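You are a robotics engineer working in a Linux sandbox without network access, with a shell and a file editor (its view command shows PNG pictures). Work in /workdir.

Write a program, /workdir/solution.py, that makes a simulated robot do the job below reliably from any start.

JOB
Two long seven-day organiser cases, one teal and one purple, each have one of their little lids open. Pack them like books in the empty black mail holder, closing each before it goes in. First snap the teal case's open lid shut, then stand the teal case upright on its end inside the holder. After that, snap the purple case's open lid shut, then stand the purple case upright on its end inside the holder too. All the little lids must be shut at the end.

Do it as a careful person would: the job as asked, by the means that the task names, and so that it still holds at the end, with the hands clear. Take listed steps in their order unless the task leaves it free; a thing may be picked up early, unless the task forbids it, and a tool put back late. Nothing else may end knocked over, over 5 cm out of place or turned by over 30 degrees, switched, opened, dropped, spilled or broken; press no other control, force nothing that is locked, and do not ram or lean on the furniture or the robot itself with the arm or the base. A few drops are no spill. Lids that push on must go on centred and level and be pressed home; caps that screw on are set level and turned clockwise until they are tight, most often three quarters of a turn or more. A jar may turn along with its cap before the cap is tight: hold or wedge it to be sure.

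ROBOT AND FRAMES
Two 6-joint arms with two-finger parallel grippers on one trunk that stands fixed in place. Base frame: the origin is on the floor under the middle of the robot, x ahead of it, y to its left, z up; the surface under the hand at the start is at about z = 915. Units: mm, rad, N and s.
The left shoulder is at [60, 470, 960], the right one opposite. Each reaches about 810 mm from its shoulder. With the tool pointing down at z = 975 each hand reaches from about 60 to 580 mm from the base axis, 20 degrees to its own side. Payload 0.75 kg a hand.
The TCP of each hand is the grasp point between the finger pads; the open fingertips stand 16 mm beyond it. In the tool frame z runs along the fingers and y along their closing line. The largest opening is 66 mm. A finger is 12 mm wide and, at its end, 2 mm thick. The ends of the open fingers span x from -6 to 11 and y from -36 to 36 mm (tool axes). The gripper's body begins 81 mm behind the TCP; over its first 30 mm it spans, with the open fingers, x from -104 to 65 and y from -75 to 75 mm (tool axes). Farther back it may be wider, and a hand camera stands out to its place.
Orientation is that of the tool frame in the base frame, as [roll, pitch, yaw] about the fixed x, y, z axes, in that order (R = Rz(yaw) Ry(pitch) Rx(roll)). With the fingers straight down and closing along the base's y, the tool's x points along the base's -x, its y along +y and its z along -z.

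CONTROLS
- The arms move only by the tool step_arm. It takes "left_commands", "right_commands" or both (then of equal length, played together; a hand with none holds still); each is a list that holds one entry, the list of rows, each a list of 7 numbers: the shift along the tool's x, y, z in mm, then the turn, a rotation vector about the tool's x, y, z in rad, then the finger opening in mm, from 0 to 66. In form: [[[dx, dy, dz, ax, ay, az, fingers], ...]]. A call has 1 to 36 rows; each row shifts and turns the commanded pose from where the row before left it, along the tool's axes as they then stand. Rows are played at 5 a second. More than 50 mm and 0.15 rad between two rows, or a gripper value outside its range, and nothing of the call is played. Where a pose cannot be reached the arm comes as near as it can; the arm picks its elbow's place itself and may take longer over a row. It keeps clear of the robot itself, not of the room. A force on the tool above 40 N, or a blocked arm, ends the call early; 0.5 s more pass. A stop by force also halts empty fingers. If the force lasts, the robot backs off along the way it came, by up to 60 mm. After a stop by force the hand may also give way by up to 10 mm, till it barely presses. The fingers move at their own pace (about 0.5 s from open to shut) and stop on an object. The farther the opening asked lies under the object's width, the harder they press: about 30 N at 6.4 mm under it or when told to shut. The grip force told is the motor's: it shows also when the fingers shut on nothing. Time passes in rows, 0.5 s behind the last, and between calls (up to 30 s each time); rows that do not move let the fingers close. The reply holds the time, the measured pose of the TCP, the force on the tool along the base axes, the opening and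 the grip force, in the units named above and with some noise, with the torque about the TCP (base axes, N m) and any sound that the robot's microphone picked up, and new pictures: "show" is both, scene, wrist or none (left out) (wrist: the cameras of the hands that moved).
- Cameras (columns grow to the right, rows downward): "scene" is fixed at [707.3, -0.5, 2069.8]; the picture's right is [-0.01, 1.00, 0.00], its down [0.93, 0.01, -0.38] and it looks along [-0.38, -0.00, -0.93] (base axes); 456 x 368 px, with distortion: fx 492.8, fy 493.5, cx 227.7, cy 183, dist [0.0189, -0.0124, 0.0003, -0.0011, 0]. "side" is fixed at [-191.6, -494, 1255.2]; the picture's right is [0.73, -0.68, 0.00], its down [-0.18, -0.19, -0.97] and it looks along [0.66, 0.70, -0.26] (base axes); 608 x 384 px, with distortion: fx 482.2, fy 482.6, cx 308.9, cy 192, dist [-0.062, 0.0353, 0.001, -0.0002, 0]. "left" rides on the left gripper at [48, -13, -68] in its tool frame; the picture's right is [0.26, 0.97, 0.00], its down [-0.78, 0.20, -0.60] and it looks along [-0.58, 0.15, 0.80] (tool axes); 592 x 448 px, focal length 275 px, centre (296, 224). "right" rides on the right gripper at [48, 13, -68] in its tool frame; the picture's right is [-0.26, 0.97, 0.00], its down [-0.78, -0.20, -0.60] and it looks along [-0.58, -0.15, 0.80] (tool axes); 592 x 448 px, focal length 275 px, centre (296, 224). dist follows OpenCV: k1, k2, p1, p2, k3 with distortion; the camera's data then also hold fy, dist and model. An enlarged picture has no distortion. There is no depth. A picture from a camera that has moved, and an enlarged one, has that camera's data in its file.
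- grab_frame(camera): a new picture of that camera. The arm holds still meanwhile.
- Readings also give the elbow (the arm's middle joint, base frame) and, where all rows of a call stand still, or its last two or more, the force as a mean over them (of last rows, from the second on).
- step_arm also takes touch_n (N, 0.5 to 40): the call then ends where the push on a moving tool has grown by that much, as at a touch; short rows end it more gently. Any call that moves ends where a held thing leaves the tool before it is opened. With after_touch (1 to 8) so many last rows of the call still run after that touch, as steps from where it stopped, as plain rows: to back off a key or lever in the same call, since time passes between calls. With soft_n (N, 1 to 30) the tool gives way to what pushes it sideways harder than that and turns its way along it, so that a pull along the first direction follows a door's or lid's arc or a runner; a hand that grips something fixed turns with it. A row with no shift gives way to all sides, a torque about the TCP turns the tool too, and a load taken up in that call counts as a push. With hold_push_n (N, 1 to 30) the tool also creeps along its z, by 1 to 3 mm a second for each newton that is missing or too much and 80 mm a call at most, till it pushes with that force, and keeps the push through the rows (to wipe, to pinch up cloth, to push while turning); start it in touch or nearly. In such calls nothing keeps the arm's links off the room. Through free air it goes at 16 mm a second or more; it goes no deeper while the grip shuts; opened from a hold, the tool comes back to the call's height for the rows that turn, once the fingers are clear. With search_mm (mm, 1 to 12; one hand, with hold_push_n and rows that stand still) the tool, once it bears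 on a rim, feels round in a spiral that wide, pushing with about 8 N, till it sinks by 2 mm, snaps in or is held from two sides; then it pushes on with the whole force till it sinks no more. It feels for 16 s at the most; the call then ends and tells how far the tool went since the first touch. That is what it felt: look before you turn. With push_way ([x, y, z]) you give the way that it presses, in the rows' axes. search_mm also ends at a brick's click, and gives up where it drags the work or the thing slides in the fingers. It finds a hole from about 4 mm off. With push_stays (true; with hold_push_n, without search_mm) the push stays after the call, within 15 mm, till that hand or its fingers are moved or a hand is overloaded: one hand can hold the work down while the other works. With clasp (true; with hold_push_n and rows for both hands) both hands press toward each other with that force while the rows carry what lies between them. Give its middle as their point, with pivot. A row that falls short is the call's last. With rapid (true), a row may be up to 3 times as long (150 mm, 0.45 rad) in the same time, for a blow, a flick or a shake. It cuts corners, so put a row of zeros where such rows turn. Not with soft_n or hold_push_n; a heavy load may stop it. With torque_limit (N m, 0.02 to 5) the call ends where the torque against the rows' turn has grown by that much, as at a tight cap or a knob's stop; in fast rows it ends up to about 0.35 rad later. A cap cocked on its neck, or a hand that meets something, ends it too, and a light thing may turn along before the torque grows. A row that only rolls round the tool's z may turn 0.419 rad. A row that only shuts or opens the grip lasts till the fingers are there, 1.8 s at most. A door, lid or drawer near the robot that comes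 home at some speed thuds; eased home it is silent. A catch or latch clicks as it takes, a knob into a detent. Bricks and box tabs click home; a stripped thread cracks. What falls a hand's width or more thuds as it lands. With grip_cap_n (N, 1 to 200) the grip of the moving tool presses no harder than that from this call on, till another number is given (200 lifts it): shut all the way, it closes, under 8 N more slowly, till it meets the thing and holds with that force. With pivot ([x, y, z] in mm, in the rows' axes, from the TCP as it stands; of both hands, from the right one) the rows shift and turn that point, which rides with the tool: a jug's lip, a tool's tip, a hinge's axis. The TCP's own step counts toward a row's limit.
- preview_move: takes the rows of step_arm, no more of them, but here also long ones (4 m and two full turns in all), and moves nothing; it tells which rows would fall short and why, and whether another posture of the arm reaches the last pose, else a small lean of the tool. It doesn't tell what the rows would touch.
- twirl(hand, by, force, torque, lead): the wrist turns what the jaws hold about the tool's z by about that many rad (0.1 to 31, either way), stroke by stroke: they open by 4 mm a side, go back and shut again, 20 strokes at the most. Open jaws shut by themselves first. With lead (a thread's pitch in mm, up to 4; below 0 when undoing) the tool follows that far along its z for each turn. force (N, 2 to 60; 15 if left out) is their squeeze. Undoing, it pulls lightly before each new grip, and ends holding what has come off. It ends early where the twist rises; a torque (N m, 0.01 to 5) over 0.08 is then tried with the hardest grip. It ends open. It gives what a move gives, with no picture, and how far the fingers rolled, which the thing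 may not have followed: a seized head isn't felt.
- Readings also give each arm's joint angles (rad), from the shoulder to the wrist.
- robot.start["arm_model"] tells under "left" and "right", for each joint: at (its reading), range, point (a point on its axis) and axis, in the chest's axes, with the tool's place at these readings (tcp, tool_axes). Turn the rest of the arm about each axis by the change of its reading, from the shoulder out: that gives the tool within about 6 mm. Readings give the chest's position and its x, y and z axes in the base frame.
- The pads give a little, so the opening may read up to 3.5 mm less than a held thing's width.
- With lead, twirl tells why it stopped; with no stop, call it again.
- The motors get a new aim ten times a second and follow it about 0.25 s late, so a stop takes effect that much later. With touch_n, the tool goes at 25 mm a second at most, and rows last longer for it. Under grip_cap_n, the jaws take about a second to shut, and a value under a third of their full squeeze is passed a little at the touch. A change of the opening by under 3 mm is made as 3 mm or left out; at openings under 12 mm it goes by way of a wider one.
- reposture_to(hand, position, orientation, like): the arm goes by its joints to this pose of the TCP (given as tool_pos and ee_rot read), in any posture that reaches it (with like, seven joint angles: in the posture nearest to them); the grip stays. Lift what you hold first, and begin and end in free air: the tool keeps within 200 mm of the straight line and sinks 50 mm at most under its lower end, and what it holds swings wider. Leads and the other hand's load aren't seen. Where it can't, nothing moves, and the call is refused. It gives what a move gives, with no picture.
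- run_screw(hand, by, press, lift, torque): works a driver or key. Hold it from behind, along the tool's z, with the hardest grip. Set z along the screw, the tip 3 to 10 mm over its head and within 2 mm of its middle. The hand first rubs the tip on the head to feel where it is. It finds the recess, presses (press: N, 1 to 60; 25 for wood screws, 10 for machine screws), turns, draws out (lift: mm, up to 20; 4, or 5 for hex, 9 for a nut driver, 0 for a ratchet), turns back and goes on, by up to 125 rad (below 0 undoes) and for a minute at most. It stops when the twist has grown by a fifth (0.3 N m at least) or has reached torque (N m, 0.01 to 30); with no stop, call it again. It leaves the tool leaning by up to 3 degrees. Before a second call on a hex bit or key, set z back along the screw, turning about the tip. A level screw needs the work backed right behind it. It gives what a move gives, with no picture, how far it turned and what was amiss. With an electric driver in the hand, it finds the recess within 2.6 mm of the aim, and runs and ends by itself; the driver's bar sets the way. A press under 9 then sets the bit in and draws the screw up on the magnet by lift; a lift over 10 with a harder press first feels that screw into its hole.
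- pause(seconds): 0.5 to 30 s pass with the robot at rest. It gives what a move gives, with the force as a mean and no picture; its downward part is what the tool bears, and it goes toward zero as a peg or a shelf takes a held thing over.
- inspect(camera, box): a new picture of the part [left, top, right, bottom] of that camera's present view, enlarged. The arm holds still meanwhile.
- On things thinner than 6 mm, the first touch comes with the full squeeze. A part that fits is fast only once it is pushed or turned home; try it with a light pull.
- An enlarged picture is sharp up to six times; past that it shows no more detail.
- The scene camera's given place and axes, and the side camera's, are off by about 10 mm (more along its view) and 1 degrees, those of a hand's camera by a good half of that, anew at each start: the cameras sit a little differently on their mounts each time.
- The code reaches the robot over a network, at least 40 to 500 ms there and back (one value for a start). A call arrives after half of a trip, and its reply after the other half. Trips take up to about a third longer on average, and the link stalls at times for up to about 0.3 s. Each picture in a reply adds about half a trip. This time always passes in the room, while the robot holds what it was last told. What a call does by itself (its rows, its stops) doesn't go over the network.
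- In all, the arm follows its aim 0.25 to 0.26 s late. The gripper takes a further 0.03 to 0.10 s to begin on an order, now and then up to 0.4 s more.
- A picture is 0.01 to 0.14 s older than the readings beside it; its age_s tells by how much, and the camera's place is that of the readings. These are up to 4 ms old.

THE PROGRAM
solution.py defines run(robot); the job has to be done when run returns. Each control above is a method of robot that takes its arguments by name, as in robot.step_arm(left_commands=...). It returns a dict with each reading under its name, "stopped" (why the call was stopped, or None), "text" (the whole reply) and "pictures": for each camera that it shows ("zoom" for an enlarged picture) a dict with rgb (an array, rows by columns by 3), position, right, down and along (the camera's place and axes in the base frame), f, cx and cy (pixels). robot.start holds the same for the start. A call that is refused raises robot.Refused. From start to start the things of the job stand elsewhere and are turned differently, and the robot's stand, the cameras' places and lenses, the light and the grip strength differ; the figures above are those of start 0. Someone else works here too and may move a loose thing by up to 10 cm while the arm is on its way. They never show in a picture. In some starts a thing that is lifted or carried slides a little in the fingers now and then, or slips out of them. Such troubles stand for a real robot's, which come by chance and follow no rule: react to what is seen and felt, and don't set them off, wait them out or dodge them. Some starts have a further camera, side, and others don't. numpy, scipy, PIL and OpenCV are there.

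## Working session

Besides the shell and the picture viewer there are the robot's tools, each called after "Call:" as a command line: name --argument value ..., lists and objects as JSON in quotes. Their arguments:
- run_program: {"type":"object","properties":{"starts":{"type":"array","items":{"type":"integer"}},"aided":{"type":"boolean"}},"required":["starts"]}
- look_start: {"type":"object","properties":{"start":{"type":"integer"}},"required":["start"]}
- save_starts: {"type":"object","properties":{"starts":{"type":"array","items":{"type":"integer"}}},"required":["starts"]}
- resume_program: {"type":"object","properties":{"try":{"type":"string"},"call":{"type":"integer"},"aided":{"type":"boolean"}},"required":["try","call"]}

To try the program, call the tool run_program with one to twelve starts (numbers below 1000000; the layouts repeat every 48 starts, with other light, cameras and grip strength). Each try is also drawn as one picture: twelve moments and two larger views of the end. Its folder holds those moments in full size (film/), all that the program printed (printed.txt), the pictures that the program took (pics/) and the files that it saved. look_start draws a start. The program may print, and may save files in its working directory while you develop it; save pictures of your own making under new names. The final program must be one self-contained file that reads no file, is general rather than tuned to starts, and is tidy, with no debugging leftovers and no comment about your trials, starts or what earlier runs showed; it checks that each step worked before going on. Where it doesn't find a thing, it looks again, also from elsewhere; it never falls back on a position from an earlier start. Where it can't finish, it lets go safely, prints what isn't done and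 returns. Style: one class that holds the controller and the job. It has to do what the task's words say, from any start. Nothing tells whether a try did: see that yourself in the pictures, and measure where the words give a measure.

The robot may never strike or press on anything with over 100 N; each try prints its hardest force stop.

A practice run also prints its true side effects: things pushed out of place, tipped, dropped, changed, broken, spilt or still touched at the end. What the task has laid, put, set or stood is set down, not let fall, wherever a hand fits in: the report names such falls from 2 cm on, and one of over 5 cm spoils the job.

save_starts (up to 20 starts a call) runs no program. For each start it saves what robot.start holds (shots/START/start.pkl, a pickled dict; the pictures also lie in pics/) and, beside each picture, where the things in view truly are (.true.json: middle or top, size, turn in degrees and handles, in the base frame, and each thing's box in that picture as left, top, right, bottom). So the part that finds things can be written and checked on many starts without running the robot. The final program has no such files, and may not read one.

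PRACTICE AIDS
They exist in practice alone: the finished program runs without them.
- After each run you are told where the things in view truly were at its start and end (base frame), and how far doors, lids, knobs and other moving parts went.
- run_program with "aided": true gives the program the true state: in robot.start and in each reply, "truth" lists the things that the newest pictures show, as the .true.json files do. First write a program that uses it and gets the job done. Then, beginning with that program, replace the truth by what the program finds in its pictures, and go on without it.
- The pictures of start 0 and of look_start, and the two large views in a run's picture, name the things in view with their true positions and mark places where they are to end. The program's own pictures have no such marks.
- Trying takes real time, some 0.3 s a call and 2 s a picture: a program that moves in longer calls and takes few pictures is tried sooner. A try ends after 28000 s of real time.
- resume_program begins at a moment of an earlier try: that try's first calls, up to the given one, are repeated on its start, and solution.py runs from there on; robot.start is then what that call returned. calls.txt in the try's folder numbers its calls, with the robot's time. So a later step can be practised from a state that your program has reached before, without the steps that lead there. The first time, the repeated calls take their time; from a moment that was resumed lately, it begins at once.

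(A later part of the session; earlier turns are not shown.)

```bash
cd /workdir; cat src/job.py
```

```text
# ---------------------------------------------------------------- the job

class Packer:
    """Drives the robot through the job. A step that doesn't go as planned raises RuntimeError."""

    def __init__(self, robot):
        self.robot, self.now = robot, robot.start
        views = {name: make_view(picture) for name, picture in robot.start["pictures"].items()}
        self.cameras = {name: views[name] for name in ("scene", "side") if name in views}
        self.belief = self.prior = blank_belief()      # as it is now, and as it was before the last look
        for name, view in self.cameras.items():
            assume(self.belief, name, view.T, (8, 8, 8, 0.7, 0.7, 0.7))
        self.arms = [Record(side=side, skew=np.eye(4), jacobian=np.zeros((6, 6)), lead=np.zeros(6), avoid=[],
                            opening=WIDE_OPEN, home=None, seen_at=None, trail=[]) for side in SHOULDER]
        for arm in self.arms:
            arm.lens = inv(self.reading(arm)) @ views[arm.side].T
            arm.fingers = [self.finger_sight(arm, views[arm.side])]
            assume(self.belief, arm.side, np.eye(4), (3, 3, 3, 1.5, 1.5, 4))
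            assume(self.belief, arm.side + " lens", arm.lens, (4, 4, 5, 0.4, 0.4, 0.4))
        self.found = []        # the things whose places are known
        self.displaced = []    # those that the last look found somewhere else
        self.lids = {name: {} for name in ("holder",) + COLOURS}      # the open lids, with their angles
        self.touched = set()   # the cases that the fingers have been at; the others lie lids up with one lid open
        self.packed = []       # the cases that stand in the holder
        self.held = None       # the case in the fingers: its colour, the arm, the grasp and the plan
        self.corner = None     # where the holder first stood, once it has been moved
        self.slots = None      # the places along the holder for the first case, with their costs
        self.aim = None        # the pose that a hand last went for
        self.shunned = []      # such poses that led to a setback
        self.setbacks = []     # since the last lid was shut or case packed
        self.silent = []       # the lids that were pressed as hard as can be without a click, once for each time
        self.clicks = 0
        self.surveyed = False  # whether the work has been seen with both arms out of the way
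        self.unsure = True     # whether everything has to be looked at before the next step
        self.update(robot.start)

    # ------------------------------------------------------------ where things are

    def update(self, reply):
        """Take in a reply's readings."""
        self.now = reply
        for arm in self.arms:
            before, arm.jacobian = arm.jacobian, tool_jacobian(arm.side, self.joints(arm))
            carry_over(self.belief, arm.side, arm.jacobian - before)
        self.believe(self.belief)

    def reading(self, arm):
        R = Rotation.from_euler("xyz", self.now[arm.side + "_ee_rot"]).as_matrix()
        return pose(R, self.now[arm.side + "_tool_pos"])

    def joints(self, arm):
        return np.delete(self.now[arm.side + "_joint angles"], 2)

    def width(self, arm):
        return self.now[arm.side + "_width"]

    def hand(self, arm):
        return self.reading(arm) @ arm.skew

    def reading_for(self, arm, T):
        """What the readings will be when the real hand is at T."""
        q = joints_for(arm, T)
        change = tool_jacobian(arm.side, q) - arm.jacobian if np.isfinite(q).all() else np.zeros((6, 6))
        return T @ inv(nudge(arm.skew, change @ self.belief.offsets[arm.side + " joints"]))

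    def other(self, arm):
        return self.arms[arm is self.arms[0]]

    def chain(self, name):
        if self.held and name == self.held.colour:
            return [self.reading(self.held.arm), self.held.arm.side, name, inv(self.held.grasp)]
        return ["holder", name] if name in self.packed else [name]

    def where(self, name):
        return chained(self.belief, self.chain(name))

    def from_holder(self, colour):
        return inv(self.where("holder")) @ self.where(colour)

    def grasp(self):
        """The hand in the held case's frame."""
        return inv(self.where(self.held.colour)) @ self.hand(self.held.arm)

    def shape(self, name):
        T = self.where(name)
        return holder_solid(T) if name == "holder" else case_solid(T, self.lids[name])

    def world(self, without=None):
        """The obstacles, as planning needs them."""
        H = self.where("holder")
        room = H if self.corner is None else self.corner
        cases = [colour for colour in COLOURS if colour != without and colour in self.found]
        return Record(H=H, room=room, holder=holder_solid(H), fixed=moved(room, KEEP_OUT) + ROBOT_STAND,
                      counter=box((*COUNTER_FROM, -400), (*COUNTER_TO, 0), room), shunned=self.shunned,
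                      standing=[b for colour in cases if colour in self.packed for b in self.shape(colour)],
                      lying=[b for colour in cases if colour not in self.packed for b in self.shape(colour)])

    # ------------------------------------------------------------ looking

    def believe(self, belief):
        self.belief = belief
        for arm in self.arms:
            arm.skew = belief.pose[arm.side]

    def wide_shots(self, margin, boxes=()):
        """The fixed cameras' pictures, enlarged round the boxes and the things found, with the cameras' chains."""
        corners = np.array(list(product((-1, 1), repeat=3)))
        boxes = [*boxes] + [b for name in self.found for b in self.shape(name)]
        points = np.vstack([apply(T, corners * half) for T, half in boxes])
        shots = []
        for camera, whole in self.cameras.items():
            X = apply(inv(self.belief.pose[camera]), points)
            u, rim = project(whole, X), margin * whole.K[0, 0] / X[:, 2].mean()
            half = min(((np.ptp(u, axis=0) + 2 * rim) / whole.size).max(), 1) * whole.size / 2
            middle = np.clip((u.min(0) + u.max(0)) / 2, half, whole.size - half)
            part = np.r_[middle - half, middle + half].round().astype(int).tolist()
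            view = make_view(self.robot.inspect(camera=camera, box=part)["pictures"]["zoom"])
            shots.append((view, [camera, inv(whole.T) @ view.T]))
        return shots

    def whole_shots(self):
        return [(make_view(self.robot.grab_frame(camera=camera)["pictures"][camera]), [camera])
                for camera in self.cameras]

    def hand_shot(self, arm):
        view = make_view(self.robot.grab_frame(camera=arm.side)["pictures"][arm.side])
        return view, [self.reading(arm), arm.side, arm.side + " lens"]

    def sights(self, shots, name):
        balls = [arm_balls(arm.side, self.joints(arm), self.width(arm), arm.skew) for arm in self.arms]
        centres, radii = map(np.concatenate, zip(*balls))
        others = [b for other in self.found if other != name for b in self.shape(other)]
        sights = []
        for view, eye in shots:
            T = chained(self.belief, eye)
            screens = others + [self.world().counter] * bool(T[2, 3] < COUNTER_Z + 10)
            sights.append(Record(name=name, lids=self.lids[name], view=view, eye=eye, thing=self.chain(name),
                                 depth=depth_map(view, T, centres, radii, screens)))
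        return sights

    def finger_sight(self, arm, view):
        return Record(name=arm.side + " lens", lids={}, opening=self.width(arm), view=view, eye=[arm.side + " lens"],
                      thing=[], depth=np.full(view.im.shape[:2], 1e4, np.float32))

    def calibrate(self, arm, sight):
        """Find out how a hand's camera sits on its mount, from its first sights of the open fingers."""
        def merit(belief):      # sights against a bright background count most
            return sum(finger_contrast(one, inv(belief.pose[one.name])[None])[0] ** 2 for one in arm.fingers)

        arm.fingers.append(sight)
        best = max((refitted(self.belief, arm.fingers, T, (1.5, 1.5, 2, 0.4, 0.4, 0.4))
                    for T in lens_poses(arm.lens, arm.fingers)), key=merit)
        if arm.seen_at is None or merit(best) > 1.1 * merit(self.belief):
            loosen(best, arm.side, (3, 3, 3, 0, 0, 0))
            self.believe(best)

    def find_holder(self, shots):
        """Search for the holder, among the poses that leave the cases on the counter."""
        cases = [self.where(colour)[:, 3] for colour in COLOURS if colour in self.found]
        sights = self.sights(shots, "holder")
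        T = poses_on_counter(self.belief, sights, [np.eye(4)], cases[-1] if cases else AHEAD, 450)
        astray = sum(~on_counter((inv(T) @ case)[:, :2], (0, 0, 0, 70)) for case in cases) + np.zeros(len(T))
        best = identify(self.belief, sights, best_fits(self.belief, sights, T[astray == astray.min()], 5), 30 * LEVEL)
        if best.score < 15:
            raise RuntimeError("the holder is not to be seen")
        self.believe(best.belief)
        self.found = [name for name in self.found if name != "holder"] + ["holder"]

    def case_fits(self, sights, here):
        """The best fits of a case, last known to be 'here', among ever less likely kinds of poses."""
        def fit(T, free, spread, fewest_lids=0):
            return identify(self.belief, sights, best_fits(self.belief, sights, T, 3, free), spread, fewest_lids)

        def lying(rests):
            return poses_on_counter(self.belief, sights, rests, AHEAD, 500)

        H, fewest = self.where("holder"), int(sights[0].name not in self.touched)
        if "holder" in self.found and is_inside(inv(H) @ here):
            yield identify(self.belief, sights, [here], 3 * ANYHOW)
        yield max(identify(self.belief, sights, [here], 3 * LEVEL, fewest),
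                  fit(lying(RESTS[:1]), LEVEL, 30 * LEVEL, fewest), key=lambda result: result.score)
        if "holder" in self.found:
            yield fit(H @ poses_in_holder(), ANYHOW, 6 * ANYHOW)
            yield fit(lying(RESTS[1:]), LEVEL, 10 * LEVEL + ANYHOW)
            yield fit(lying(propped_rests()), ANYHOW, 6 * ANYHOW)

    def find_case(self, colour, shots):
        """Search for a case and note whether it stands in the holder; whether it was found."""
        here, best, touched = self.where(colour), Record(score=-15, share=0), colour in self.touched
        self.found, self.packed = ([name for name in names if name != colour] for names in (self.found, self.packed))
        assume(self.belief, colour, here, ANYHOW)
        for fit in self.case_fits(self.sights(shots, colour), here):
            if fit.score > best.score + 20:
                best = fit
            if best.share > (0.75 if touched else 0.5):
                break
        if best.score < 5:
            return False
        self.believe(best.belief)
        self.found.append(colour)
        self.lids[colour] = {**dict.fromkeys(self.lids[colour] if touched else (), AJAR), **best.lids}
        if "holder" in self.found and is_packed(self.from_holder(colour)) and not self.lids[colour]:
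            self.note_packed(colour)
        return True

    def note_packed(self, colour):
        assume(self.belief, colour, self.from_holder(colour), (4, 4, 2, 3, 3, 3))
        self.packed.append(colour)

    def seek(self, colour):
        """Search for a case with a hand's camera as well, over the counter and over the holder."""
        for spot in apply(self.world().room, (60, -170, 0)), apply(self.where("holder"), (0, 0, RIM)):
            plan = safest([plan_overlook(arm, self.belief.pose[arm.side + " lens"], spot, self.world())
                           for arm in self.arms])
            self.reach(plan.arm, plan.pose)
            self.look(plan.arm)
            found = self.find_case(colour, self.whole_shots() + [self.hand_shot(plan.arm)])
            self.park(plan.arm)
            if found:
                return
        raise RuntimeError(f"{title(colour)} is not to be seen")

    def has_moved(self, name, shots):
        """Whether a thing on the counter is now better seen somewhere else; if so, it is believed to be there."""
        sights, here = self.sights(shots, name), self.where(name)
        near = poses_on_counter(self.belief, sights, [rest_of(here)], here[:2, 3], 140)
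        places = best_fits(self.belief, sights, near, 2)
        fits, way = fit_at(self.belief, sights, np.array([here, places[0]])), twist(here, places[0])
        if fits[1] < fits[0] + 0.05 or np.linalg.norm(way[:2]) < 9 and abs(np.sin(way[5])) < 0.07:
            return False
        best = identify(self.belief, sights, places, 10 * LEVEL)
        if best.score < max(identify(self.belief, sights, [here], 2 * LEVEL).score, 0) + 40:
            return False
        self.believe(best.belief)
        far = size_of(twist(here, self.where(name))) > 12
        if far and name == "holder" and self.corner is None:
            self.corner = here
        return far

    def has_slid(self, sights, belief):
        """Whether the held case is better seen somewhere else in the fingers than that belief has it."""
        if share_seen(belief, sights) > 0.7:
            return False
        colour, slip = self.held.colour, self.belief.pose[self.held.colour]
        places = [slip, *best_fits(self.belief, sights, poses_in_hand(slip), 2, ANYHOW)]
        best = identify(self.belief, sights, places, 6 * ANYHOW)
        if best.score < support(belief, sights) + 25:
            return False
        assume(self.belief, colour, best.belief.pose[colour], 2 * ANYHOW)
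        return True

    def look(self, arm, wide=True):
        """Bring the belief up to date with a hand's camera and, if wide, the fixed ones; each thing's sights."""
        if arm.seen_at is None:
            self.grip(arm, WIDE_OPEN / 2)
            arm.fingers.append(self.finger_sight(arm, self.hand_shot(arm)[0]))
            self.grip(arm, WIDE_OPEN)
        close, shots = self.hand_shot(arm), self.wide_shots(70) if wide else []
        fingers = [] if self.held else [self.finger_sight(arm, close[0])]
        if fingers and arm.opening and len(arm.fingers) < 7:
            self.calibrate(arm, *fingers)
        loose = [name for name in self.found if self.chain(name) == [name]]
        self.displaced = [name for name in loose if wide and self.has_moved(name, shots)]
        for name in loose:
            loosen(self.belief, name, LEVEL)
        way = 0 if arm.seen_at is None else min(np.linalg.norm(self.joints(arm) - arm.seen_at), 1)
        loosen(self.belief, arm.side, np.repeat([1 + 2 * way, 0.7 + way], 3))
        arm.seen_at = self.joints(arm)
        if self.held:
            loosen(self.belief, self.held.colour, (3, 1, 3, 2, 4, 2))
        seen = {name: self.sights(shots + [close], name) for name in self.found}
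        sights = sum(seen.values(), [])
        self.prior, belief = self.belief, adjusted(self.belief, sights + fingers)
        if self.held and self.has_slid(seen[self.held.colour], belief):
< truncated lines 277-441 >
...{arm.side} arm")
        for a, b in zip(way, way[1:]):
            q = joint_line(a, b, 25 if held else 32)
            for part in np.array_split(q, len(q) // (5 if held else 12) + 1):
                self.play(arm, forward(arm.side, part)[0] @ mover.skew, 40)
                arm.trail.clear()
                if held and not self.still_holds(load):
                    held.mishaps += 1
                    return False
        return True

    def reach(self, arm, T):
        """Take the hand to a pose; whether it got there."""
        self.park(self.other(arm))
        self.aim = T
        arrived = self.travel(arm, joints_for(arm, T))
        if arrived:
            self.move(arm, T, 4)
        return arrived

    def back_off(self, arm):
        """Lift shut fingers off whatever they touch; take others back the way they came out of free air."""
        trail, shut = np.array(arm.trail[::-1]), self.width(arm) < 15
        lifts = shift(z=np.array([55, 40, 25, 15])) @ self.hand(arm)
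        try:
            if shut:
                self.move(arm, lifts[np.minimum(leeway(joints_for(arm, lifts)), 0).argmax()], 12)
            if not self.held:
                self.grip(arm, WIDE_OPEN)
            if not shut:
                self.play(arm, trail, 8)
        finally:
            arm.trail.clear()

    def park(self, arm):
        if arm.home is None:
            eyes = [self.belief.pose[camera][:3, 3] for camera in self.cameras]
            arm.home = resting_posture(arm, self.joints(arm), eyes, self.world())
        if np.abs(self.joints(arm) - arm.home).max() > 0.15:
            self.travel(arm, arm.home)

    # ------------------------------------------------------------ the steps

    def stroke(self, colour, plan):
        """Lead the shut fingers, by sight, along a stroke's path till they hover to press; whether they did."""
        arm = plan.arm
        self.reach(arm, self.where(colour) @ plan.path[0])
        sights = self.look(arm)[colour]
        if self.was_mistaken(sights):
            return False
        self.confirm(sights)
        seen_close = self.is_seen(sights[-1:])
        self.grip(arm, 0)
        self.move(arm, self.where(colour) @ plan.path[0], 3)
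        self.move(arm, self.where(colour) @ plan.path[1], 3)
        sights = self.look(arm, wide=False)[colour]
        if not seen_close:
            self.confirm(sights)
        self.touched.add(colour)
        self.move(arm, self.where(colour) @ plan.path[1])
        self.play(arm, self.where(colour) @ plan.path[2:], 5)
        self.move(arm, self.where(colour) @ plan.path[-1], step=5)
        return True

    def lift_off(self, colour, plan):
        """End a stroke: lift the fingers off the case, open them and look at it; its sights."""
        arm = plan.arm
        self.move(arm, shift(z=30) @ self.hand(arm), 8)
        self.move(arm, self.where(colour) @ plan.path[0], 10)
        self.grip(arm, WIDE_OPEN)
        arm.trail.clear()
        loosen(self.belief, colour, 6 * LEVEL)
        return self.look(arm)[colour]

    def drag(self, colour, plan):
        """Draw a case along the counter with the fingertips on its lids."""
        if not self.stroke(colour, plan):
            return
        start = self.where(colour)
        for share in (0, 1, 1):
            if not self.press(plan.arm, 7, shift(*share * plan.way) @ start @ plan.path[-1]):
                raise RuntimeError(f"{title(colour)} can't be drawn along")
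        assume(self.belief, colour, shift(*plan.way) @ start, 3 * LEVEL)
        self.lift_off(colour, plan)
        if size_of(twist(shift(*plan.way) @ start, self.where(colour))) > 0.6 * np.linalg.norm(plan.way):
            raise RuntimeError(f"{title(colour)} has not followed the fingers")

    def turn_up(self, colour):
        """Tip a case that lies on its side back onto its underside."""
        plan = plan_righting(self.arms, self.where(colour), self.lids[colour], self.world(colour))
        if plan.risk > TOO_RISKY:
            raise RuntimeError(f"{title(colour)} can't be turned lids up")
        self.unsure = self.stroke(colour, plan)

    def shut_lid(self, colour):
        """Sweep an open lid forward with the fingertips and press it, harder and harder, till it clicks."""
        plan = plan_closing(self.arms, self.where(colour), self.lids[colour], self.world(colour))
        if plan.risk > TOO_RISKY:
            raise RuntimeError(f"the open lid of {title(colour)} is out of reach")
        arm, lids, clicks = plan.arm, self.lids[colour], self.clicks
        lid = min(lids)
        try:
            if not self.stroke(colour, plan):
                return
            lids[lid] = AJAR
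            loosen(self.belief, colour, 2 * LEVEL)
            self.look(arm, wide=False)
            spot = self.where(colour) @ plan.path[-1]
            if self.clicks == clicks:
                self.move(arm, spot, 1.5, 5)
            for force in (8, 12, 16, 20, 24, 27, 30):
                if self.clicks > clicks or not self.press(arm, force, spot):
                    break
        finally:
            if self.clicks > clicks:
                del lids[lid]
        sights = self.lift_off(colour, plan)
        if lid in lids:      # the more often it is pressed in vain, the likelier it is that it is home already
            shut = with_lids(sights, {i: angle for i, angle in lids.items() if i != lid})
            if support(self.belief, shut) - support(self.belief, sights) > 20 - 15 * self.silent.count((colour, lid)):
                del lids[lid]
            self.silent.append((colour, lid))
        lids.update(read_lids(self.belief, sights, (20, 45, 70)))
        if lid in lids:
            raise RuntimeError(f"the lid of {title(colour)} has not snapped shut")
        self.setbacks.clear()

    def take(self, colour):
        """Pick a case up, in the grasp that suits its way into the holder."""
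        world, K = self.world(colour), self.where(colour)
        later = [other for other in self.unpacked() if other != colour]
        if later and self.slots is None:
            self.slots = slot_costs(self.arms, self.where(later[0]), world)
        slots = self.slots if later else dict.fromkeys(SLOTS, 0)
        faces = range(4) if is_inside(self.from_holder(colour)) and not self.lids[colour] else [face_up(K)]
        plan = safest([Record(**vars(plan_standing(self.arms, face, K, slots, world)), face=face) for face in faces])
        if plan.risk > TOO_RISKY:
            raise RuntimeError(f"there is no safe grasp on {title(colour)}")
        arm, plan.slots, plan.start = plan.arm, slots, K
        self.reach(arm, K @ plan.grasp @ shift(z=-55))
        sights = self.look(arm)[colour]
        if self.was_mistaken(sights):
            return
        self.confirm(sights)
        self.touched.add(colour)
        self.move(arm, self.where(colour) @ plan.grasp @ shift(z=-40))
        self.confirm(self.look(arm, wide=False)[colour])
        self.move(arm, self.where(colour) @ plan.grasp @ shift(z=-34), 1.5)
        self.move(arm, self.where(colour) @ plan.grasp, step=6)
        self.grip(arm, 0)
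        if abs(self.width(arm) - GRIP_WIDTHS[plan.face]) > 10:
            raise RuntimeError(f"the fingers have not got {title(colour)} as planned")
        grasp = inv(self.where(colour)) @ self.hand(arm)
        grasp = grasp @ shift(y=(inv(grasp) @ plan.grasp)[1, 3])      # the fingers have centred the case
        self.held = Record(colour=colour, arm=arm, grasp=grasp, plan=plan, origin=self.hand(arm), mishaps=0)
        assume(self.belief, colour, np.eye(4), (2, 1.5, 2, 3, 3, 3))
        arm.trail = [pick_path(self.hand(arm))[-1]]
        self.move(arm, arm.trail[0], 8, 8)
        arm.trail.clear()
        self.confirm(self.look(arm)[colour])

    def steer(self, target, within):
        """Bring the held case, by sight, to the pose that target() gives."""
        arm, colour = self.held.arm, self.held.colour
        for _ in range(4):
            self.move(arm, target() @ self.grasp(), 1.5, 8)
            self.confirm(self.look(arm)[colour])
            miss = size_of(twist(self.where(colour), target()))
            if miss < within:
                return
        if miss > 2.5 * within:
            raise RuntimeError(f"{title(colour)} doesn't follow the hand")

    def let_go(self, by_sight=True):
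        """Set the held case down on what lies just under it, open the fingers and draw them back."""
        arm, colour, start = self.held.arm, self.held.colour, self.hand(self.held.arm)
        for step in range(8):
            before = self.hand(arm)[2, 3]
            if self.press(arm, 2, start) and step and before - self.hand(arm)[2, 3] < 1.5:
                break
        T = self.where(colour)
        if by_sight and height_of(T) > FLOOR + 12:
            raise RuntimeError(f"{title(colour)} has not come down")
        self.held = None
        assume(self.belief, colour, T, (4, 4, 2, 2, 2, 3))
        arm.trail = [self.hand(arm) @ shift(z=-50)]
        self.grip(arm, WIDE_OPEN)
        self.move(arm, arm.trail[0], 10, 6)
        arm.trail.clear()

    def lay_down(self, goal):
        """Lay the held case on the counter, at the goal or as near it as its grasp allows."""
        arm, colour, world = self.held.arm, self.held.colour, self.world(self.held.colour)
        places = lying_places(self.held.plan.face, world)
        risks = pick_table(arm, places, self.grasp()[None], world)[:, 0]
        best = (risks + (np.abs(places - goal)[:, :3] * (10, 10, 10, 0.1)).max((1, 2))).argmin()
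        if risks[best] > TOO_RISKY:
            raise RuntimeError(f"there is no place to lay {title(colour)} down")
        if not self.reach(arm, shift(z=45) @ places[best] @ self.grasp()):
            return
        self.confirm(self.look(arm)[colour])
        self.steer(lambda: shift(z=14) @ places[best], 4)
        self.let_go()
        assume(self.belief, colour, places[best], 6 * LEVEL)
        self.confirm(self.look(arm)[colour])

    def put_back(self):
        """Set the held case down, by feel, where it was picked up."""
        arm, origin = self.held.arm, self.held.origin
        if self.reach(arm, pick_path(origin)[-1]):
            self.move(arm, shift(z=20) @ origin, 5, 8)
            self.let_go(by_sight=False)
            self.unsure = True

    def way_in(self):
        """The held case's path into the holder, in the holder's frame; None if its grasp allows no safe one."""
        held, world = self.held, self.world(self.held.colour)
        risk, path = placings(held.arm, self.grasp()[None], np.sign(held.plan.path[-1][2, :1]), held.plan.slots, world)
        return inv(world.H) @ path[0] if risk[0] < held.plan.risk + 8 else None

    def stand(self, path):
        """Lower the held case along its path into the holder and leave it standing there."""
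        arm, colour = self.held.arm, self.held.colour
        if not self.reach(arm, self.where("holder") @ path[0] @ self.grasp()):
            return
        seen = self.look(arm)
        self.confirm(seen[colour])
        self.confirm(seen["holder"])
        path = self.way_in()
        if path is None:
            raise RuntimeError(f"{title(colour)} can't go in as it is held")
        far = size_of(twist(self.from_holder(colour), path[0])) > 30
        if far and not self.reach(arm, self.where("holder") @ path[0] @ self.grasp()):
            return
        for k, within in ((1, 5), (2, None), (3, 5), (4, None), (5, 3)):
            if within:
                self.steer(lambda: self.where("holder") @ path[k], within)
            else:
                self.move(arm, self.where("holder") @ path[k] @ self.grasp(), 3, 8)
        self.let_go()
        self.note_packed(colour)
        self.setbacks.clear()
        self.look(arm)
        self.unsure = True

    def advance(self, colour):
        """Take the next step with a case that is not in the fingers."""
        K, lids = self.where(colour), self.lids[colour]
        level = abs(K[2, 0]) < 0.12 and height_of(K) < 8
        plan = level and face_up(K) == 0 and plan_dragging(self.arms, K, lids, self.world(colour))
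        if plan:
            self.drag(colour, plan)
        elif lids and K[2, 2] > 0.9:
            self.shut_lid(colour)
        elif lids and level and face_up(K) % 2:
            self.turn_up(colour)
        else:
            self.take(colour)

    def carry_on(self):
        """Take the next step with the held case."""
        plan = self.held.plan
        if self.held.mishaps >= MOST_MISHAPS:
            return self.put_back()
        path = None if plan.path is None or self.lids[self.held.colour] else self.way_in()
        if path is None:
            self.lay_down(plan.start if plan.goal is None else plan.goal)
        else:
            self.stand(path)

    def attempt(self, step):
        """Take stock if need be, then take a step; whether all went well."""
        self.aim = None
        try:
            if self.unsure:
                for arm in self.arms:
                    if arm.trail:
                        self.back_off(arm)
                if not self.held:
                    self.survey()
                self.unsure = False
            step()
            return True
        except (RuntimeError, ValueError, self.robot.Refused) as trouble:
            print("setback:", trouble)
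            self.setbacks.append(str(trouble))
            self.shunned += [self.aim] * (self.aim is not None)
            self.unsure = True
            if self.held:
                self.held.mishaps += 3
            return False

    def unpacked(self):
        return [colour for colour in COLOURS if colour not in self.packed]

    def go_on(self):
        if self.held:
            self.carry_on()
        elif self.unpacked():
            self.advance(self.unpacked()[0])

    def withdraw(self):
        for _ in range(4):
            if self.held:
                self.put_back()
        for arm in self.arms:
            self.park(arm)

    def is_stuck(self):
        last = self.setbacks[-MOST_REPEATS:]
        return len(self.setbacks) > MOST_SETBACKS or len(last) == MOST_REPEATS and len(set(last)) == 1

    def run(self):
        """Go on step by step till a fresh look shows both cases packed; else withdraw and tell what is left."""
        for _ in range(MOST_STEPS):
            self.attempt(self.go_on)
            if not (self.unsure or self.unpacked()):
                return
            if self.is_stuck():
                break
        for _ in range(3):
            if self.attempt(self.withdraw):
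                break
        if self.unsure:
            print("not done: the last check of where everything is")
        for colour in self.unpacked():
            if self.lids[colour]:
                print(f"not done: a lid of {title(colour)} is open")
            print(f"not done: {title(colour)} doesn't stand in the holder")


def run(robot):
    Packer(robot).run()
```

```bash
cd /workdir; sed -n 275,445p src/job.py
```

```text
        self.prior, belief = self.belief, adjusted(self.belief, sights + fingers)
        if self.held and self.has_slid(seen[self.held.colour], belief):
            belief = adjusted(self.belief, sights)
        nearby = [seen[name][-1] for name in self.found]
        if share_seen(belief, nearby) < 0.7:
            other = realigned(self.belief, arm.side, sights + fingers, nearby)
            if support(other, sights) > support(belief, sights) + 40:
                self.believe(other)
                return seen
        sound = [sight for sight in sights if share_seen(belief, [sight]) > 0.25]
        self.believe(belief if len(sound) == len(sights) else adjusted(self.belief, sound + fingers))
        return seen

    def still_holds(self, load):
        """Whether the hand's camera shows the held case still at 'load' in the tool frame."""
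        arm, colour = self.held.arm, self.held.colour
        if share_seen(self.belief, self.sights([self.hand_shot(arm)], colour)) < 0.55:
            self.look(arm)
        return size_of(twist(load, inv(self.grasp()))) < 14

    def is_seen(self, sights):
        return any(support(self.belief, [sight]) >= 10 for sight in sights)

    def confirm(self, sights):
        """Make sure that the last look saw a thing where it is believed to be, and found nothing moved."""
        if self.displaced:
            self.aim = None
            raise RuntimeError(f"{title(self.displaced[0])} has been moved")
        if not self.is_seen(sights):
            raise RuntimeError(f"{title(sights[0].name)} is not seen where it should be")

    def was_mistaken(self, sights):
        """Whether a close look shows a case the other way round, or with other lids open; if so, that is believed."""
        colour, here = sights[0].name, self.prior.pose[sights[0].name]
        best = identify(self.prior, sights, [here, here @ pose(turn(2, np.pi), (0, -8, 0))], 3 * LEVEL)
        turned = best.belief.pose[colour][:3, 0] @ here[:3, 0] < 0
        otherwise = turned or best.lids.keys() - self.lids[colour]
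        if not otherwise or best.score < max(support(self.belief, sights), 0) + 30:
            return False
        self.believe(best.belief)
        self.lids[colour] = best.lids
        return True

    def realign(self, shots):
        """Search for the pose of each fixed camera whose picture fits the belief badly; whether one was put right."""
        seen, before = [self.sights(shots, name) for name in self.found], self.belief
        for camera, own in zip(self.cameras, zip(*seen)):
            if share_seen(self.belief, own) < 0.7:
                other = realigned(self.belief, camera, sum(seen, []), own)
                if support(other, sum(seen, [])) > support(self.belief, sum(seen, [])) + 40:
                    self.believe(other)
        return self.belief is not before

    def first_look(self):
        """Find the things roughly, before an arm moves far; if the holder is hidden, draw the hands back a little."""
        shots = self.whole_shots()
        for colour in COLOURS:
            self.find_case(colour, shots) or self.find_case(colour, shots[:1])
        self.realign(shots)
        try:
            self.find_holder(self.wide_shots(300) if self.found else shots)
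        except RuntimeError:
            for arm in self.arms:
                self.play(arm, np.array([shift(-30, 0, 20) @ self.hand(arm)]), 6)
                arm.trail.clear()
            raise

    def survey(self):
        """Move both arms out of the way and find everything afresh."""
        if "holder" not in self.found:
            self.first_look()
        for arm in self.arms:
            self.park(arm)
            if arm.opening < WIDE_OPEN:
                self.grip(arm, WIDE_OPEN)
        shots = self.wide_shots(50, [box(*WORK_AREA, self.world().room)])
        for _ in range(3):
            if self.surveyed:
                self.has_moved("holder", shots)
            else:
                self.find_holder(shots)
            missing = [colour for colour in COLOURS if not self.find_case(colour, shots)]
            if not self.realign(shots):
                break
        self.surveyed = True
        for arm in self.arms:
            arm.avoid = arm_solid(self.other(arm).side, self.other(arm).home)
        for colour in missing:
            self.seek(colour)

    # ------------------------------------------------------------ moving

    def waypoints(self, arm, poses):
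        """The commands that take the hand through the poses: a joint that turns back gets a lead on its friction."""
        q, start = inverse(arm.side, self.reading(arm)), arm.lead
        for T in poses:
            goal = inverse(arm.side, T)
            if np.isfinite(goal - q).all():
                most, before = slack(arm.side, goal), arm.lead
                arm.lead = np.clip(before + 6 * (goal - q), -most, most)
                if np.abs(arm.lead - before).max() > 0.005:
                    yield forward(arm.side, q + arm.lead - start)[0]
                T = forward(arm.side, goal + arm.lead - start)[0]
            yield T
            q = goal

    def send(self, arm, poses, step, **options):
        """Move the hand through the given poses, at most 'step' mm a row; whether no force stopped it."""
        here, rows, goals = self.reading(arm), [], [self.reading_for(arm, T) for T in poses]
        for goal in goals if options else self.waypoints(arm, goals):
            d = twist(here, goal)
            count = int(max(np.linalg.norm(d[:3]), 280 * np.linalg.norm(d[3:])) / step) + 1
            for T in nudge(here, d * np.arange(1, count + 1)[:, None] / count):
                rows.append([*twist(np.eye(4), inv(here) @ T).tolist(), float(arm.opening)])
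                here = T
        arm.trail.append(self.hand(arm))
        for first in range(0, len(rows), 36):
            self.update(self.robot.step_arm(**{arm.side + "_commands": [rows[first:first + 36]]}, **options))
            self.clicks += "heard" in self.now and "click" in str(self.now["heard"])
            if options or self.now["stopped"]:
                arm.lead = slack(arm.side, self.joints(arm)) * (0, 1, 0, 0, 0, 0)
            if self.held and self.width(self.held.arm) < 15:
                colour, self.held.arm.opening, self.held, self.aim = self.held.colour, WIDE_OPEN, None, None
                self.found.remove(colour)
                raise RuntimeError(f"{title(colour)} has slipped out of the fingers")
            if self.now["stopped"]:
                return False
            if "out of reach" in self.now["text"] and size_of(twist(self.hand(arm), poses[-1])) > 20:
                raise RuntimeError(f"the {arm.side} arm fell short")
        return True

    def play(self, arm, poses, step=12):
        """Like send, but a stop is a setback; a stretched arm first tries again, so that its frictions cancel."""
        done = self.send(arm, poses, step)
        if not done and self.joints(arm)[2] < STRETCHED:
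            nearest = np.argmin([size_of(twist(self.hand(arm), T)) for T in poses])
            done = self.send(arm, list(zigzag(arm, [self.hand(arm), *poses[nearest:]])), step)
        if not done:
            raise RuntimeError(f"the {arm.side} arm has met something")

    def move(self, arm, T, within=2.0, step=12):
        """Move the hand straight to T, and make up for what the soft joints fall short."""
        clicks = self.clicks
        for attempt in range(8):
            self.play(arm, np.array([T, T]), step)
            if size_of(twist(self.hand(arm), T)) < within + max(attempt - 2, 0) or self.clicks > clicks:
                return
        raise RuntimeError(f"the {arm.side} hand is held up")

    def grip(self, arm, opening):
        arm.opening = opening
        self.play(arm, np.array([self.hand(arm)] * 2))

    def press(self, arm, force, over):
        """Let the hand sink, over the given pose, till it presses with that force; whether no force stopped it."""
        here = self.hand(arm)
        T = shift(z=here[2, 3] - over[2, 3]) @ over
        return self.send(arm, np.array([T] * 8), 4, hold_push_n=force, push_way=(-here[2, :3]).tolist())

    def travel(self, arm, goal):
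        """Take the arm to a posture, round all obstacles; whether it got there. It halts if its load slides."""
        held = self.held if self.held and self.held.arm is arm else None
        load, world = held and inv(self.grasp()), self.world(held and held.colour)
        mover = Record(**{**vars(arm), "avoid": arm_solid(self.other(arm).side, self.joints(self.other(arm)))})
        way = plan_travel(mover, self.joints(arm), goal, load, world) if leeway(goal) > -0.02 else None
        if way is None:
            raise RuntimeError(f"there is no clear way for the {arm.side} arm")
        for a, b in zip(way, way[1:]):
            q = joint_line(a, b, 25 if held else 32)
            for part in np.array_split(q, len(q) // (5 if held else 12) + 1):
                self.play(arm, forward(arm.side, part)[0] @ mover.skew, 40)
```

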